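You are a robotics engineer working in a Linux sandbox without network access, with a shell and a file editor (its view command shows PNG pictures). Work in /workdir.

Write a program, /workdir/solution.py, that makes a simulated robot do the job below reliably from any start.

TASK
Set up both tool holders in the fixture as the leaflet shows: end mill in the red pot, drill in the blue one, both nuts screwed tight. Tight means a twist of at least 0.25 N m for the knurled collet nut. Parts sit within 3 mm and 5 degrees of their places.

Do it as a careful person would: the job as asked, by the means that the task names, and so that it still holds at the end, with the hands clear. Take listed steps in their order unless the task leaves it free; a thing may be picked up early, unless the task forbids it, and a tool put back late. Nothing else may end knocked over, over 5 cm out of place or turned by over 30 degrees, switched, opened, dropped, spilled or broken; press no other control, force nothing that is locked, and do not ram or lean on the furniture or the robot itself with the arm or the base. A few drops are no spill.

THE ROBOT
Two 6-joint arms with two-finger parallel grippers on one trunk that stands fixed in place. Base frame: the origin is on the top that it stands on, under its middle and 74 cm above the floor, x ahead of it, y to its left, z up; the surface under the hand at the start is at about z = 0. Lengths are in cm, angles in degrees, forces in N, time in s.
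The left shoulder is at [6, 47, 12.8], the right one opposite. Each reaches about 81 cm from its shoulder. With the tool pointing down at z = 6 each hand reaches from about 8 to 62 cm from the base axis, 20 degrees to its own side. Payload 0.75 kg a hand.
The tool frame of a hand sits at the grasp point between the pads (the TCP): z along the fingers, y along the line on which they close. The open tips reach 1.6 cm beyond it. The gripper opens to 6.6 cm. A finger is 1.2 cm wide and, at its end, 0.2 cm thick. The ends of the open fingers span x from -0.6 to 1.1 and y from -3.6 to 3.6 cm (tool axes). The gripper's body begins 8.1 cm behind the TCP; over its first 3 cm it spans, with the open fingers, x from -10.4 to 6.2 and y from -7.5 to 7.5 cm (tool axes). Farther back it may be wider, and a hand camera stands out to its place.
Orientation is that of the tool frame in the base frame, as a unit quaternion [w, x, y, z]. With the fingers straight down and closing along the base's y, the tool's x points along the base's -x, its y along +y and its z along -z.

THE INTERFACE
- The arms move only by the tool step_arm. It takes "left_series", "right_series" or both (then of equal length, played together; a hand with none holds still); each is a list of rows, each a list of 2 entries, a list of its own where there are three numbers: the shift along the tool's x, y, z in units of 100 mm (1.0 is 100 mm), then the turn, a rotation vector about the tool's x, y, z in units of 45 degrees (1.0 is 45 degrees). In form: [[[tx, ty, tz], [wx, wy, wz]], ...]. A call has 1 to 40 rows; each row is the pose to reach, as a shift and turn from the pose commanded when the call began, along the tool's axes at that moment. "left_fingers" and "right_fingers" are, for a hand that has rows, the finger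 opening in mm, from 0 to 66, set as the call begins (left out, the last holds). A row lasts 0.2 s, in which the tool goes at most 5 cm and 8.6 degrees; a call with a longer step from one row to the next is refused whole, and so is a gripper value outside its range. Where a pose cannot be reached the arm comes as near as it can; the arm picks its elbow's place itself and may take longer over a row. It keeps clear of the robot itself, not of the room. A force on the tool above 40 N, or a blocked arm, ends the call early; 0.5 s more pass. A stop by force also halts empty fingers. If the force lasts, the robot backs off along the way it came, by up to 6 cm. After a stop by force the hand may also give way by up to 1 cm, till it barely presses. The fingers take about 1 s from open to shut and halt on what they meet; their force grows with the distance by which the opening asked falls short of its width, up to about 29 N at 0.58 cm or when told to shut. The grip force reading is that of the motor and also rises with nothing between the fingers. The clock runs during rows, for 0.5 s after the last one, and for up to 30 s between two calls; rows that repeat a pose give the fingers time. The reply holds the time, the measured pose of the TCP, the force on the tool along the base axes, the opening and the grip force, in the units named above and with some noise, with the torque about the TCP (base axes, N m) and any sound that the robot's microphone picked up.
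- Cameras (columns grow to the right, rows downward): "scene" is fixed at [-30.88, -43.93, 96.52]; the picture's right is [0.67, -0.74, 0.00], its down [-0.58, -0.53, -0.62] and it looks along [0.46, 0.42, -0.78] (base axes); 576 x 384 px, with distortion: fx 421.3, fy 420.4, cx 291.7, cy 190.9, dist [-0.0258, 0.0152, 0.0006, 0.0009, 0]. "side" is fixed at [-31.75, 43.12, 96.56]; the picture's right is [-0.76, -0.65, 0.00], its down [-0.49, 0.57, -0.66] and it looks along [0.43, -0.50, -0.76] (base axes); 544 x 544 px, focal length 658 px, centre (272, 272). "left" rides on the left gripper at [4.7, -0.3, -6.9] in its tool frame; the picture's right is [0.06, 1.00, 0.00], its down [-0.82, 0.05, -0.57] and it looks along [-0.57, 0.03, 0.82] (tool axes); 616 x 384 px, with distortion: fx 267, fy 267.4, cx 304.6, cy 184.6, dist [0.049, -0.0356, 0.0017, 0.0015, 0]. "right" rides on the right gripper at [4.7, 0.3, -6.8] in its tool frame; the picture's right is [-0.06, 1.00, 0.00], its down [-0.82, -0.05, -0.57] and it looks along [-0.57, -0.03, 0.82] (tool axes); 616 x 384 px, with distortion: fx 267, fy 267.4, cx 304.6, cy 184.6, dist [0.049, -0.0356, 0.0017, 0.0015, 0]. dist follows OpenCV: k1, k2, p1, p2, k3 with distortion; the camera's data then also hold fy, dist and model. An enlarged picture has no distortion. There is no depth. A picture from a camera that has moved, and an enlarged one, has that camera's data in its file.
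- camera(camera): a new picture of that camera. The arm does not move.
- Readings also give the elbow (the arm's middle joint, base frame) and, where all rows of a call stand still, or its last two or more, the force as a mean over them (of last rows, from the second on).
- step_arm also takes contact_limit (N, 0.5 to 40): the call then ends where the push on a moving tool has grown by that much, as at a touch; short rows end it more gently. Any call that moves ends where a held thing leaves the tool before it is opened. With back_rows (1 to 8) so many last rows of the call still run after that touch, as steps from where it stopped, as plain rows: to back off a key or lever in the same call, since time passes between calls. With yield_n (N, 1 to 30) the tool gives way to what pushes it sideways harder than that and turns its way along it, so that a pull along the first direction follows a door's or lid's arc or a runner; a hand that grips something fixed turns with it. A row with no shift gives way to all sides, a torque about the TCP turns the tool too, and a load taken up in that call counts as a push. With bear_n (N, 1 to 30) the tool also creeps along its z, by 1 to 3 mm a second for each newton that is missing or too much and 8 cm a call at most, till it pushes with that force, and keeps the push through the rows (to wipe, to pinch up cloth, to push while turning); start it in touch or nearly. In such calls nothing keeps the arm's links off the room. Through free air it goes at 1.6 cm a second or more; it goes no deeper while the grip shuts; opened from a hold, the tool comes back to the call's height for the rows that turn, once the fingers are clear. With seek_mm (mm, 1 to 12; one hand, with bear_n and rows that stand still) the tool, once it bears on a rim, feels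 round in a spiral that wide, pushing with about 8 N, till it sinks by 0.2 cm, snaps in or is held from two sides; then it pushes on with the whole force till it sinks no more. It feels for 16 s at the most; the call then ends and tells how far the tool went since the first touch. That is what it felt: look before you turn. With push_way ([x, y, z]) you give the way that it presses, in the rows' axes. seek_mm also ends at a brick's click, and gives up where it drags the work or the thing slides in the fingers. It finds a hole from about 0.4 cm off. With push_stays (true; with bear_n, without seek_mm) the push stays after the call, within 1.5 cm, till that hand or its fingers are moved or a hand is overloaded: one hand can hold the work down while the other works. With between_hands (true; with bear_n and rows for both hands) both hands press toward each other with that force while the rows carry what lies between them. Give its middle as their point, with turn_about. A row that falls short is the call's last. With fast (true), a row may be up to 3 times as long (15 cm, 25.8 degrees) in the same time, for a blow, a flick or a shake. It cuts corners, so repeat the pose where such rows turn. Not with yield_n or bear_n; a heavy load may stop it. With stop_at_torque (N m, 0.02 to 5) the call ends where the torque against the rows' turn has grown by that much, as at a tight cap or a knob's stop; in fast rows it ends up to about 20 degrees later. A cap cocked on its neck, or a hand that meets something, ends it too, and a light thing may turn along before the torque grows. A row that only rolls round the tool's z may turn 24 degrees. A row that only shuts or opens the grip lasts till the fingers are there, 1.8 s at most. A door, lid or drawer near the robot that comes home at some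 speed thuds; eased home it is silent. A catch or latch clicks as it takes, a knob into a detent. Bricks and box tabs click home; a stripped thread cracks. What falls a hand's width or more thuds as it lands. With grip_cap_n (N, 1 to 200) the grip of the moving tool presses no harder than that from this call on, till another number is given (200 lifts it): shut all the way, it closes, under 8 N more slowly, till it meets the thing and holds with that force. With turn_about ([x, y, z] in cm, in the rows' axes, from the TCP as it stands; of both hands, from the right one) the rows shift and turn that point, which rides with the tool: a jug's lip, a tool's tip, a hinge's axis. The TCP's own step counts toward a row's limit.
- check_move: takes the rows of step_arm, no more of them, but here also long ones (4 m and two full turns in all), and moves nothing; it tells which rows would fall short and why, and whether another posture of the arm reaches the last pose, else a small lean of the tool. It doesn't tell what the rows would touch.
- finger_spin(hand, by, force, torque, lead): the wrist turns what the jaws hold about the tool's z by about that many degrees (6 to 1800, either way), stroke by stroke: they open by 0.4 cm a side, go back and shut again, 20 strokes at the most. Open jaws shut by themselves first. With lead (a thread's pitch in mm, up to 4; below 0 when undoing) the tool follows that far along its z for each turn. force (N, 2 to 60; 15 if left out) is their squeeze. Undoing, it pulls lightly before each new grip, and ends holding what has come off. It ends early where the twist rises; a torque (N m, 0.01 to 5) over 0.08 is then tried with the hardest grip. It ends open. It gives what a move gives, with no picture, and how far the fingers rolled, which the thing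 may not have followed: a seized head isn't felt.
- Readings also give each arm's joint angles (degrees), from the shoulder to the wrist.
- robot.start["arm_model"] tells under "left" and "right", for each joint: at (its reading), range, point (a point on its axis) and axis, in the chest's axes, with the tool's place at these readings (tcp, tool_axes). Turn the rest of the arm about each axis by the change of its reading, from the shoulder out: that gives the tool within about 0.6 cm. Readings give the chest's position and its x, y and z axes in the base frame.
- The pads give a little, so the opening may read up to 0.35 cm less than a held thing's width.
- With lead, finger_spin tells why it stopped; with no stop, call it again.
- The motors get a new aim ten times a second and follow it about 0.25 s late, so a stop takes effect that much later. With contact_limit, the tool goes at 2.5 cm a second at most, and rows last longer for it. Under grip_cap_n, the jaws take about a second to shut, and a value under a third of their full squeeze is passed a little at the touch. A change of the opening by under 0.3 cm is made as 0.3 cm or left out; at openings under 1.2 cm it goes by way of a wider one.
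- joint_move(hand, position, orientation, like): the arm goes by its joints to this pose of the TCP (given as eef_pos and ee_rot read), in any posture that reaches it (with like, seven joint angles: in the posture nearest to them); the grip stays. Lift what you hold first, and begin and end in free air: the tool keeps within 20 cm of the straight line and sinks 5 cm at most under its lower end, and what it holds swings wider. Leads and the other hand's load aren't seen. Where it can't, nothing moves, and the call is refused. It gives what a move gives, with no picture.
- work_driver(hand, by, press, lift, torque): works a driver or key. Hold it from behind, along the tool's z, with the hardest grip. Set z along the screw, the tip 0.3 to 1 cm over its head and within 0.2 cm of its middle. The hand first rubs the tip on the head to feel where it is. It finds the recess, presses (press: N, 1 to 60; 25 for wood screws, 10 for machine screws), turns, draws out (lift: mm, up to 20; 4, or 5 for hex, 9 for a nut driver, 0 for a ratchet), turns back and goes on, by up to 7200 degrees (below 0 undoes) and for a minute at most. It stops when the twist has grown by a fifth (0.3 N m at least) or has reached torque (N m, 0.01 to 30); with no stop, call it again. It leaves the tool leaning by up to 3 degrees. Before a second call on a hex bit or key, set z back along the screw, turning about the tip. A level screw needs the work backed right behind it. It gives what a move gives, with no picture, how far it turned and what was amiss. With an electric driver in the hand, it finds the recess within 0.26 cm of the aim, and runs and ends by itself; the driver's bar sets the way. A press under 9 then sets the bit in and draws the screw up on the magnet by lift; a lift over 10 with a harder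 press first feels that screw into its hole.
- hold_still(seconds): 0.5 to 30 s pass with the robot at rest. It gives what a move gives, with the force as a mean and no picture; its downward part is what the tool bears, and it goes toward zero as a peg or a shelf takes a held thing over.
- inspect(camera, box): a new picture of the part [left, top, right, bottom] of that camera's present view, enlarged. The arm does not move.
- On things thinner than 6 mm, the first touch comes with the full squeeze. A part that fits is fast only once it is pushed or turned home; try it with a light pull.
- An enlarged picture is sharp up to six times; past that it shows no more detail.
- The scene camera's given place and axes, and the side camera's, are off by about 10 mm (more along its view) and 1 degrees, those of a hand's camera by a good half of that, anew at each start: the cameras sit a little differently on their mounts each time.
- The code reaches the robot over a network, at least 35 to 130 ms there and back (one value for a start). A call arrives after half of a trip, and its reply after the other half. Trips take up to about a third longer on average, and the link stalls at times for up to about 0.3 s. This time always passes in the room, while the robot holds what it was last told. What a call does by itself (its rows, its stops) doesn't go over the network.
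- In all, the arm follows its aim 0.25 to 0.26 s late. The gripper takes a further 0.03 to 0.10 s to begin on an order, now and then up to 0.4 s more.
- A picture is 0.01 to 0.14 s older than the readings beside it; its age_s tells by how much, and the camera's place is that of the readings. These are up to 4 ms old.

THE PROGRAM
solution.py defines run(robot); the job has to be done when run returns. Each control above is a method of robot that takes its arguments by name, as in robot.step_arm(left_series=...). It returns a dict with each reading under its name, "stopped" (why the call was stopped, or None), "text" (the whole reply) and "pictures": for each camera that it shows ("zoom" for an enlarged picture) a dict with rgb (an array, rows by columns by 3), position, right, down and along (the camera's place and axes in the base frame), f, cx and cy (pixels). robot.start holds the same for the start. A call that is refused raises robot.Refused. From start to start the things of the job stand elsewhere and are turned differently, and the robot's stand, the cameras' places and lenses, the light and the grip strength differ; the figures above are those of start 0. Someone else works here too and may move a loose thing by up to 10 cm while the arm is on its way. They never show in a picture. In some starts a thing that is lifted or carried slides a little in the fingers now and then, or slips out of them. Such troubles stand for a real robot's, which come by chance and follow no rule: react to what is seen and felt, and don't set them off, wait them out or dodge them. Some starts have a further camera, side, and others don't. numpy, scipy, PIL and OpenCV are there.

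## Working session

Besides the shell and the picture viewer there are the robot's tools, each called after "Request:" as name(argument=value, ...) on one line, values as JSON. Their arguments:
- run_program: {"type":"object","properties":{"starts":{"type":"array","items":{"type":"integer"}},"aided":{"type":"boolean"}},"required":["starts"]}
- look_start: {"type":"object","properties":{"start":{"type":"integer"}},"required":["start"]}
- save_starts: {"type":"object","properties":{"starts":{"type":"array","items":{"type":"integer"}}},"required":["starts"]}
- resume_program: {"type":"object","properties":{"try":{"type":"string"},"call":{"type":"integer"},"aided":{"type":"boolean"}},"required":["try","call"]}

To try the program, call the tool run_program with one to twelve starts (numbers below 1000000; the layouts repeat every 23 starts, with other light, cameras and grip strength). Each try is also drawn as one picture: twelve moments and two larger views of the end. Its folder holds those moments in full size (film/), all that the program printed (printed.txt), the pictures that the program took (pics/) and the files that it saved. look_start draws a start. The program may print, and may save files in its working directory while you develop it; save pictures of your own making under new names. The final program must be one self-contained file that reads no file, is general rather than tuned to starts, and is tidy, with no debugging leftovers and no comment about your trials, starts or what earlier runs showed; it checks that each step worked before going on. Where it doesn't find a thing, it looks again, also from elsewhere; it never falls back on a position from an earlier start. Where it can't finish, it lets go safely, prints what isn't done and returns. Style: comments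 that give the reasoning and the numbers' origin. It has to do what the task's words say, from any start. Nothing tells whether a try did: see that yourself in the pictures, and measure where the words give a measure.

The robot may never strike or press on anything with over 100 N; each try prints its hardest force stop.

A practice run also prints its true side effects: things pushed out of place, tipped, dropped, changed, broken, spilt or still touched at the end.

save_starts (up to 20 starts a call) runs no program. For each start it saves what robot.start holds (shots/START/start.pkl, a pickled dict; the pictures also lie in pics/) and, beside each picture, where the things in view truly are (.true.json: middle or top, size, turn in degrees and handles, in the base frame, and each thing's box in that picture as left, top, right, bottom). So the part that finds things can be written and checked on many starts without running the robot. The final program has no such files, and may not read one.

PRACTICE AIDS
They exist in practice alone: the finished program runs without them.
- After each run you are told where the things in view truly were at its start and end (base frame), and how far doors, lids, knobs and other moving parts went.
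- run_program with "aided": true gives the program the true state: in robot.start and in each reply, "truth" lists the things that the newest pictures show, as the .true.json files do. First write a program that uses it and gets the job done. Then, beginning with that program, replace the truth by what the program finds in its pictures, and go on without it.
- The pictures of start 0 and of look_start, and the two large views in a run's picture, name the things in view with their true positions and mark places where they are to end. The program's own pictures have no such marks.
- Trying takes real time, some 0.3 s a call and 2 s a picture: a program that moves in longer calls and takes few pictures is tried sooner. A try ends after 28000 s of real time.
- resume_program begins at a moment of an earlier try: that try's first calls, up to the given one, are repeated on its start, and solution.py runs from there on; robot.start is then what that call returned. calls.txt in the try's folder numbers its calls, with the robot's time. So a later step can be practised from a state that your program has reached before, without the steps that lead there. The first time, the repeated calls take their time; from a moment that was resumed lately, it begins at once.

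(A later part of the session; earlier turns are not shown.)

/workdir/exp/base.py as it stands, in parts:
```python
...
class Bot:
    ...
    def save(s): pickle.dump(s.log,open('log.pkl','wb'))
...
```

```bash
cd /workdir; python3 - <<'E'
from PIL import Image, ImageDraw
names=['215','217','219','221','226','229','231','243','252','267','282','290']
W=Image.new('RGB',(400*4,300*3))
for i,n in enumerate(names):
    im=Image.open(f'runs/047_start215/pics/{n}_right.png').convert('RGB').crop((110,0,510,300)); ImageDraw.Draw(im).text((5,5),n,fill='yellow')
    W.paste(im,((i%4)*400,(i//4)*300))
W.save('dev/m215.png')
E
sed -n 1,21p src/70_job*; grep -n "misses" src/*; grep -n "WAYS_IN" -A8 src/*.py | head -40
```

```text
# ---------------------------------------------------------------------------------------------
# The job.
# ---------------------------------------------------------------------------------------------

# Heights of a part's lower end over the table when it is in place, and the highest at which it
# counts as put in: a holder may still rest on the keys, a nut on the start of its thread.
SEATS = {'holder': (1.9, 3.1), 'collet': (12.6, 12.95), 'cutter': (11.4, 12.0), 'nut': (13.8, 15.1)}
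ON_KEYS = 2.7  # The same height, for a holder whose slots have not found the keys.
IN_POT = np.diag([0.15, 0.15, 0.1, 0.03, 0.03, 0.06])  # How far a part there may be off a guess.
BY_NOSE = Hold(11.9, 3.2, 1.2, 0)
BY_KNURL = Hold(1.0, 4.12, 0.9, 0, aside=0.0)  # To be spun, a nut has to be on the wrist's axis.
# N m. 0.25 is asked for; the readings include 0.08 of the wrist's friction and scatter by 0.04.
ENOUGH, AMPLE = 0.37, 0.48


class Job(Hands):
    """Each step is checked before the next is begun, and done again where it has failed."""

    # -- checking -----------------------------------------------------------------------------

    def height(self, name):
src/40_arm.py:190:        The model misses by about 0.5 mm and 0.15 degrees, but alike at like postures; so the
src/60_hands.py:50:    present part, and misses how often since it was taken. done lists the parts that were seen
src/60_hands.py:56:        self.failures, self.misses, self.done, self.tight = 0, 0, [], []
src/60_hands.py:230:        self.held[name], self.grasp, self.alike, self.misses = grip, grasp._replace(grip=grip), [], 0
src/60_hands.py:289:            if not self.measure(arm, name).anchored and name[1] != 'holder' and not self.misses:
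src/70_job.py:101:        """A cutter has about a millimetre of play. After misses, the aim goes out on a spiral,
src/70_job.py:103:        aside = rotate(spin(Z, 2.4 * self.misses), 0.09 * np.sqrt(self.misses) * X)
src/70_job.py:267:            if held != name or self.misses >= (10 if name[1] == 'cutter' else 4):
src/70_job.py:300:                trouble, self.failures, self.misses = error, self.failures + (not self.held), self.misses + 1
src/60_hands.py:29:WAYS_IN = {'holder': Way(11.2, 11.2, 7.0, 2.9, 0.25), 'collet': Way(16.2, 15.4, 13.4, 12.7, 0.1),
src/60_hands.py-30-           'cutter': Way(17.8, 16.5, 14.7, 13.8, 0.07), 'nut': Way(21.0, 15.5, 14.5, 14.5, 0.05)}
src/60_hands.py-31-
src/60_hands.py-32-Grasp = namedtuple('Grasp', 'arm hold grip opening')
src/60_hands.py-33-
src/60_hands.py-34-
src/60_hands.py-35-def pad(hold):
src/60_hands.py-36-    """The point in the tool's frame where the pads meet the part."""
src/60_hands.py-37-    return np.array([hold.aside, 0, 1.6 - hold.depth])
--
src/60_hands.py:67:        top, bottom = WAYS_IN[name[1]].over, WAYS_IN[name[1]].home
src/60_hands.py-68-        tools = self.over_pot(name, 0) @ spin(Z, np.arange(0, 360, 5) * DEG) @ inverse(grip)
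src/60_hands.py-69-        beyond, high, near, low = (arm.solve(pose(z * Z) @ tools)
src/60_hands.py-70-                                   for z in (top + spare, top, bottom + 0.7, bottom))
src/60_hands.py-71-        swing = np.abs(high - low).max(1)
src/60_hands.py-72-        good = np.flatnonzero(np.isfinite(beyond + near).all(1) & (swing < 40 * DEG))
src/60_hands.py-73-        if not len(good):
src/60_hands.py-74-            return None, np.inf
src/60_hands.py-75-        gaps = arm.clearance(near[good], self.obstacles(name), hold.width + 1.0)
--
src/70_job.py:109:        arm, way = self.grasp.arm, WAYS_IN[name[1]]
src/70_job.py-110-        q = self.posture(arm, name, self.grasp.hold, self.held[name], 0.3)[0]
src/70_job.py-111-        if q is None:
src/70_job.py-112-            self.put_down(arm, name)
src/70_job.py-113-            raise Stuck(f'the {describe(name)} cannot be held over its pot like that')
src/70_job.py-114-        self.travel(arm, q, 15)
src/70_job.py-115-        self.line_up(arm, name, way.over, 0.25)
src/70_job.py-116-        friction = np.inf
src/70_job.py-117-        if way.near < way.over:
```

View /workdir/dev/m215.png

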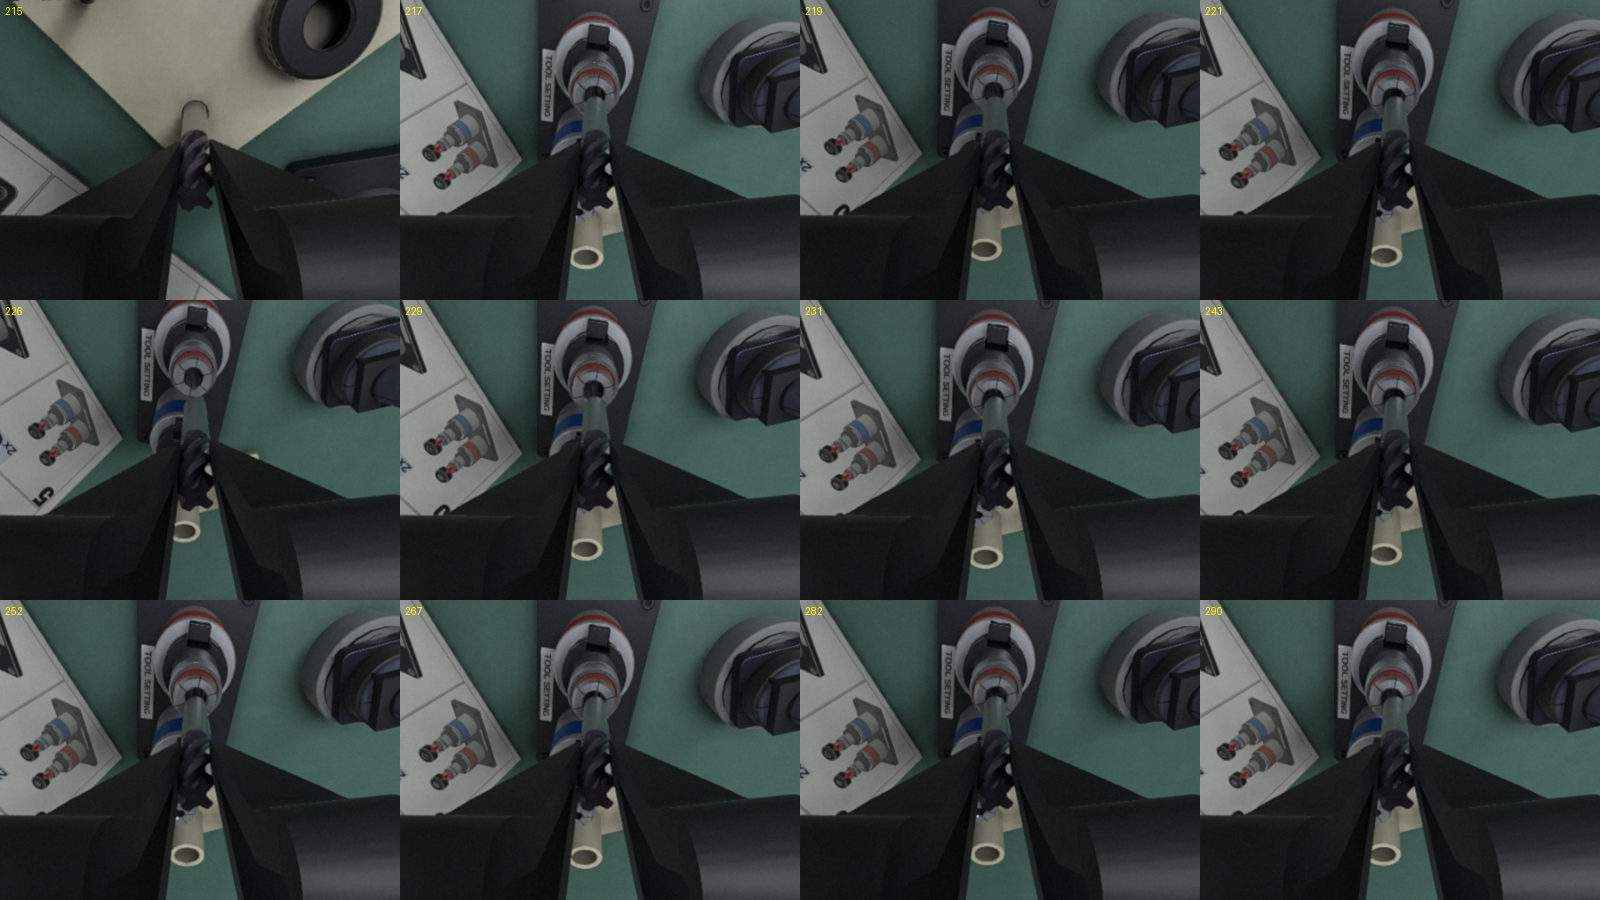

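Request:
run_program(starts=[218,219,220,221,222,223])

```text
start 218: the program ran to its end; ended at 946 s after 404 calls; force stops 0; side effects: none; picture: runs/048_start218/film.png
truly, at the start (base frame, cm): tightening fixture middle [18.4, -4.1, 5.0], turned -177.0 degrees; tool holder middle [7.9, 4.5, 2.1], turned -23.0 degrees; red collet middle [12.4, -16.8, 1.7], turned 105.0 degrees; end mill middle [25.2, -22.3, 4.9], turned -94.0 degrees; tool holder middle [20.2, 16.7, 8.0], turned -78.0 degrees; blue collet middle [4.9, -25.6, 1.1], turned 169.0 degrees; twist drill middle [24.7, -29.3, 4.9], turned -94.0 degrees; knurled collet nut middle [18.8, -21.9, 3.3], turned -94.0 degrees; knurled collet nut middle [18.3, -28.8, 3.3], turned -94.0 degrees; collet board middle [18.2, -25.3, 1.2], turned -94.0 degrees; tool set leaflet middle [44.9, -11.8, 13.3], turned -93.0 degrees; taper stand middle [16.1, 15.8, 4.3], turned -78.0 degrees
truly, at the end (base frame, cm): tightening fixture middle [18.4, -4.1, 5.0], turned -177.0 degrees; tool holder middle [13.9, -4.3, 8.4], turned 2.0 degrees; red collet middle [22.9, -3.8, 14.3], turned 147.0 degrees; end mill middle [22.9, -3.8, 15.5], turned -77.0 degrees; tool holder middle [22.9, -3.9, 8.4], turned -178.0 degrees; blue collet middle [13.9, -4.3, 14.3], turned 128.0 degrees; twist drill middle [13.9, -4.3, 15.5], turned -67.0 degrees; knurled collet nut middle [22.9, -3.9, 15.0], turned -88.0 degrees; knurled collet nut middle [13.9, -4.3, 15.0], turned -92.0 degrees; tool set leaflet middle [44.9, -11.8, 13.3], turned -93.0 degrees; collet board middle [18.2, -25.3, 1.2], turned -94.0 degrees
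the nut for the red pot holds 0.51 N m by the reading
the nut for the blue pot holds 0.49 N m by the reading
Both tool holders are set up.

start 219: the program ran to its end; ended at 956 s after 403 calls; force stops 0; side effects: none; picture: runs/048_start219/film.png
truly, at the start (base frame, cm): tightening fixture middle [13.0, -4.0, 5.0], turned -90.0 degrees; tool holder middle [8.6, 12.8, 3.4], turned 161.0 degrees; red collet middle [10.5, -22.1, 2.5], turned -108.0 degrees; end mill middle [22.9, -26.2, 4.9], turned -108.0 degrees; tool holder middle [18.6, 8.4, 2.1], turned 159.0 degrees; blue collet middle [8.3, -28.8, 2.5], turned -108.0 degrees; twist drill middle [20.7, -32.9, 4.9], turned -108.0 degrees; knurled collet nut middle [16.8, -24.2, 3.3], turned -108.0 degrees; knurled collet nut middle [14.6, -30.9, 3.3], turned -108.0 degrees; tool set leaflet middle [40.1, -16.3, 13.3], turned -88.0 degrees; collet board middle [15.3, -27.4, 1.2], turned -108.0 degrees; taper stand middle [14.4, 18.3, 4.3], turned -77.0 degrees
truly, at the end (base frame, cm): tightening fixture middle [13.0, -4.0, 5.0], turned -90.0 degrees; tool holder middle [13.0, 0.5, 8.4], turned 89.0 degrees; red collet middle [13.0, 0.5, 14.3], turned -103.0 degrees; end mill middle [13.0, 0.5, 15.5], turned -87.0 degrees; tool holder middle [13.0, -8.5, 8.4], turned 89.0 degrees; blue collet middle [13.0, -8.5, 14.3], turned -83.0 degrees; twist drill middle [13.0, -8.5, 15.5], turned -65.0 degrees; knurled collet nut middle [13.0, 0.5, 15.0], turned -132.0 degrees; knurled collet nut middle [13.0, -8.5, 15.0], turned -84.0 degrees; tool set leaflet middle [40.1, -16.3, 13.3], turned -88.0 degrees; collet board middle [15.3, -27.4, 1.2], turned -108.0 degrees
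the holder for the red pot is no longer where it was
the nut for the blue pot holds 0.52 N m by the reading
the nut for the red pot holds 0.51 N m by the reading
Both tool holders are set up.

start 220: the program ran to its end; ended at 965 s after 403 calls; force stops 0; side effects: none; picture: runs/048_start220/film.png
truly, at the start (base frame, cm): tightening fixture middle [13.0, -4.1, 5.0], turned -90.0 degrees; tool holder middle [-5.0, 19.6, 2.3], turned -5.0 degrees; red collet middle [13.1, -20.1, 2.5], turned -95.0 degrees; end mill middle [26.1, -21.2, 4.9], turned -95.0 degrees; tool holder middle [19.2, 12.4, 2.1], turned 2.0 degrees; blue collet middle [10.1, -33.0, 1.7], turned -173.0 degrees; twist drill middle [25.5, -28.1, 4.9], turned -95.0 degrees; knurled collet nut middle [19.7, -20.6, 3.3], turned -95.0 degrees; knurled collet nut middle [19.1, -27.6, 3.3], turned -95.0 degrees; collet board middle [19.0, -24.1, 1.2], turned -95.0 degrees; taper stand middle [17.6, 20.6, 4.3], turned -79.0 degrees; tool set leaflet middle [43.0, -7.8, 13.3], turned -93.0 degrees
truly, at the end (base frame, cm): tightening fixture middle [13.0, -4.1, 5.0], turned -90.0 degrees; tool holder middle [12.9, -8.5, 8.4], turned -92.0 degrees; red collet middle [13.0, 0.4, 14.3], turned -38.0 degrees; end mill middle [13.0, 0.4, 15.5], turned -67.0 degrees; tool holder middle [13.0, 0.4, 8.4], turned 88.0 degrees; blue collet middle [12.9, -8.5, 14.3], turned -11.0 degrees; twist drill middle [13.0, -8.5, 15.5], turned -70.0 degrees; knurled collet nut middle [13.0, 0.4, 15.0], turned -96.0 degrees; knurled collet nut middle [12.9, -8.5, 15.0], turned -75.0 degrees; collet board middle [19.0, -24.1, 1.2], turned -95.0 degrees; tool set leaflet middle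 [43.0, -7.8, 13.3], turned -93.0 degrees; taper stand middle [17.6, 20.6, 4.3], turned -79.0 degrees
the nut for the blue pot holds 0.53 N m by the reading
the nut for the red pot holds 0.51 N m by the reading
Both tool holders are set up.

start 221: the program ran to its end; ended at 934 s after 381 calls; force stops 0; side effects: none; picture: runs/048_start221/film.png
truly, at the start (base frame, cm): tightening fixture middle [13.0, -4.0, 5.0], turned -90.0 degrees; tool holder middle [10.9, 17.1, 6.5], turned 69.0 degrees; red collet middle [9.2, -25.5, 2.5], turned -82.0 degrees; end mill middle [22.0, -23.7, 4.9], turned -82.0 degrees; tool holder middle [18.9, 10.4, 2.3], turned 85.0 degrees; blue collet middle [10.1, -32.4, 2.5], turned -82.0 degrees; twist drill middle [23.0, -30.6, 4.9], turned -82.0 degrees; knurled collet nut middle [15.7, -24.6, 3.3], turned -82.0 degrees; knurled collet nut middle [16.7, -31.5, 3.3], turned -82.0 degrees; tool set leaflet middle [45.2, -17.6, 13.3], turned -91.0 degrees; collet board middle [15.8, -28.1, 1.2], turned -82.0 degrees
truly, at the end (base frame, cm): tightening fixture middle [13.0, -4.0, 5.0], turned -90.0 degrees; tool holder middle [13.0, -8.5, 8.4], turned 89.0 degrees; red collet middle [13.0, 0.5, 14.3], turned -86.0 degrees; end mill middle [13.0, 0.5, 15.5], turned -61.0 degrees; tool holder middle [13.0, 0.5, 8.4], turned 89.0 degrees; blue collet middle [13.0, -8.5, 14.3], turned -83.0 degrees; twist drill middle [13.0, -8.5, 15.5], turned -42.0 degrees; knurled collet nut middle [13.0, 0.5, 15.0], turned -70.0 degrees; knurled collet nut middle [13.0, -8.5, 15.0], turned -65.0 degrees; tool set leaflet middle [45.2, -17.6, 13.3], turned -91.0 degrees; collet board middle [15.8, -28.1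, 1.2], turned -82.0 degrees
the nut for the blue pot holds 0.48 N m by the reading
the nut for the red pot holds 0.52 N m by the reading
Both tool holders are set up.

start 222: the program ran to its end; ended at 920 s after 378 calls; force stops 0; side effects: none; picture: runs/048_start222/film.png
truly, at the start (base frame, cm): tightening fixture middle [13.0, -4.0, 5.0], turned -90.0 degrees; tool holder middle [12.3, 20.1, 6.4], turned 117.0 degrees; red collet middle [9.9, -24.1, 2.5], turned -97.0 degrees; end mill middle [22.8, -25.7, 4.9], turned -97.0 degrees; tool holder middle [26.6, 32.5, 2.1], turned 153.0 degrees; blue collet middle [9.1, -31.0, 2.5], turned -97.0 degrees; twist drill middle [22.0, -32.6, 4.9], turned -97.0 degrees; knurled collet nut middle [16.5, -24.9, 3.3], turned -97.0 degrees; knurled collet nut middle [15.6, -31.9, 3.3], turned -97.0 degrees; collet board middle [15.6, -28.3, 1.2], turned -97.0 degrees; taper stand middle [16.9, 15.5, 4.3], turned -88.0 degrees
truly, at the end (base frame, cm): tightening fixture middle [13.0, -4.0, 5.0], turned -90.0 degrees; tool holder middle [13.0, -8.5, 8.4], turned -91.0 degrees; red collet middle [13.0, 0.5, 14.3], turned -91.0 degrees; end mill middle [13.0, 0.6, 15.5], turned -72.0 degrees; tool holder middle [13.0, 0.5, 8.4], turned -91.0 degrees; blue collet middle [13.0, -8.6, 14.3], turned -98.0 degrees; twist drill middle [13.0, -8.5, 15.5], turned -66.0 degrees; knurled collet nut middle [13.0, 0.5, 15.0], turned -160.0 degrees; knurled collet nut middle [13.0, -8.5, 15.0], turned -146.0 degrees; collet board middle [15.6, -28.3, 1.2], turned -97.0 degrees
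the nut for the blue pot holds 0.52 N m by the reading
the nut for the red pot holds 0.52 N m by the reading
Both tool holders are set up.

start 223: the program ran to its end; ended at 1102 s after 471 calls; force stops 0; side effects: none; picture: runs/048_start223/film.png
truly, at the start (base frame, cm): tightening fixture middle [13.0, -4.0, 5.0], turned -90.0 degrees; tool holder middle [7.7, 26.8, 2.1], turned -169.0 degrees; red collet middle [6.8, -21.4, 2.5], turned -90.0 degrees; end mill middle [19.8, -21.3, 4.9], turned -90.0 degrees; tool holder middle [18.2, 5.9, 2.9], turned -143.0 degrees; blue collet middle [6.8, -28.4, 2.5], turned -90.0 degrees; twist drill middle [19.8, -28.3, 4.9], turned -90.0 degrees; knurled collet nut middle [13.4, -21.3, 3.3], turned -90.0 degrees; knurled collet nut middle [13.4, -28.3, 3.3], turned -90.0 degrees; tool set leaflet middle [41.5, -12.7, 13.3], turned -99.0 degrees; collet board middle [13.0, -24.8, 1.2], turned -90.0 degrees
truly, at the end (base frame, cm): tightening fixture middle [13.0, -4.0, 5.0], turned -90.0 degrees; tool holder middle [13.0, 0.5, 8.4], turned -91.0 degrees; red collet middle [13.0, 0.5, 14.3], turned -84.0 degrees; end mill middle [13.0, 0.5, 15.5], turned -69.0 degrees; tool holder middle [13.0, -8.5, 8.4], turned -91.0 degrees; blue collet middle [12.9, -8.6, 14.3], turned -97.0 degrees; twist drill middle [13.0, -8.6, 15.5], turned -68.0 degrees; knurled collet nut middle [13.0, 0.5, 15.0], turned -47.0 degrees; knurled collet nut middle [13.0, -8.5, 15.0], turned -105.0 degrees; tool set leaflet middle [41.5, -12.7, 13.3], turned -99.0 degrees; collet board middle [13.0, -24.8, 1.2], turned -90.0 degrees
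the nut for the blue pot holds 0.50 N m by the reading
the nut for the red pot holds 0.49 N m by the reading
Both tool holders are set up.
```

```bash
cd /workdir; for d in runs/04[5-8]_start*; do cmp -s solution.py $d/solution.py || echo "differs: $d"; done; ls -d runs/04[5-8]_start* | wc -l; python3 -m py_compile solution.py && echo compiles; grep -nE "^\s*(import|from) " solution.py; echo "--- file access / leftovers:"; grep -nEi "\bopen\(|pickle|np\.(load|save)|imread|imwrite|truth|aided|debug|TODO|\btrial|start [0-9]+|run [0-9]{2,}" solution.py; echo "--- all printed lines, counted:"; cat runs/04[5-8]_start*/printed.txt | sed -E 's/[0-9]\.[0-9]+/#/' | cut -c1-110 | sort | uniq -c | sort -rn; echo "--- twists:"; cat runs/04[5-8]_start*/printed.txt | grep -oE "holds [0-9.]+" | sort | sed -n '1p;$p'; echo "--- tries with a missed cutter:"; grep -lE "(drill|mill) (did not go|has not gone)" runs/04[5-8]_start*/printed.txt; echo "--- slips:"; grep -l "slipped" runs/04[5-8]_start*/printed.txt
```

```text
24
compiles
6:from collections import namedtuple
7:from contextlib import suppress
8:from copy import copy
9:from functools import cached_property, lru_cache
10:from itertools import product
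12:import cv2
13:import numpy as np
14:from scipy.spatial import ConvexHull
15:from scipy.spatial.transform import Rotation
--- file access / leftovers:
702:    """The best pose near the given ones, by random trials that close in on it round by round."""
1180:    trials = 1e-4 * np.vstack([0 * x, np.eye(len(x))])[:, None]
1188:        terms, stands = unpack(x + trials)
--- all printed lines, counted:
     24 the nut for the red pot holds # N m by the reading
     24 the nut for the blue pot holds # N m by the reading
     24 Both tool holders are set up.
      7 the end mill did not go in
      5 no clear way for the left arm
      4 the drill did not go in
      2 the left arm was stopped (stopped in row 6 (left hand): the held thing left the tool; the commanded pose is no
      2 the fixture is not to be seen where it was
      1 the holder for the red pot slipped out of the fingers
      1 the holder for the red pot is no longer where it was
      1 the holder for the blue pot slipped out of the fingers
      1 the drill has not gone in straight
--- twists:
holds 0.48
holds 0.53
--- tries with a missed cutter:
runs/045_start203/printed.txt
runs/045_start204/printed.txt
runs/045_start205/printed.txt
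runs/047_start212/printed.txt
runs/047_start215/printed.txt
--- slips:
runs/045_start205/printed.txt
runs/047_start216/printed.txt
```

```bash
cd /workdir; for f in $(grep -lE "fixture is not|not gone in straight|no clear way" runs/04[5-8]_start*/printed.txt); do echo "== $f"; cut -c1-120 $f; done
```

```text
== runs/045_start200/printed.txt
the nut for the blue pot holds 0.53 N m by the reading
the fixture is not to be seen where it was
the nut for the red pot holds 0.51 N m by the reading
Both tool holders are set up.
== runs/045_start201/printed.txt
no clear way for the left arm
no clear way for the left arm
no clear way for the left arm
no clear way for the left arm
no clear way for the left arm
the nut for the blue pot holds 0.49 N m by the reading
the nut for the red pot holds 0.50 N m by the reading
Both tool holders are set up.
== runs/045_start202/printed.txt
the fixture is not to be seen where it was
the nut for the blue pot holds 0.52 N m by the reading
the nut for the red pot holds 0.49 N m by the reading
Both tool holders are set up.
== runs/045_start205/printed.txt
the left arm was stopped (stopped in row 6 (left hand): the held thing left the tool; the commanded pose is now the meas
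the holder for the blue pot slipped out of the fingers
the drill did not go in
the drill has not gone in straight
the nut for the red pot holds 0.49 N m by the reading
the nut for the blue pot holds 0.51 N m by the reading
Both tool holders are set up.
```

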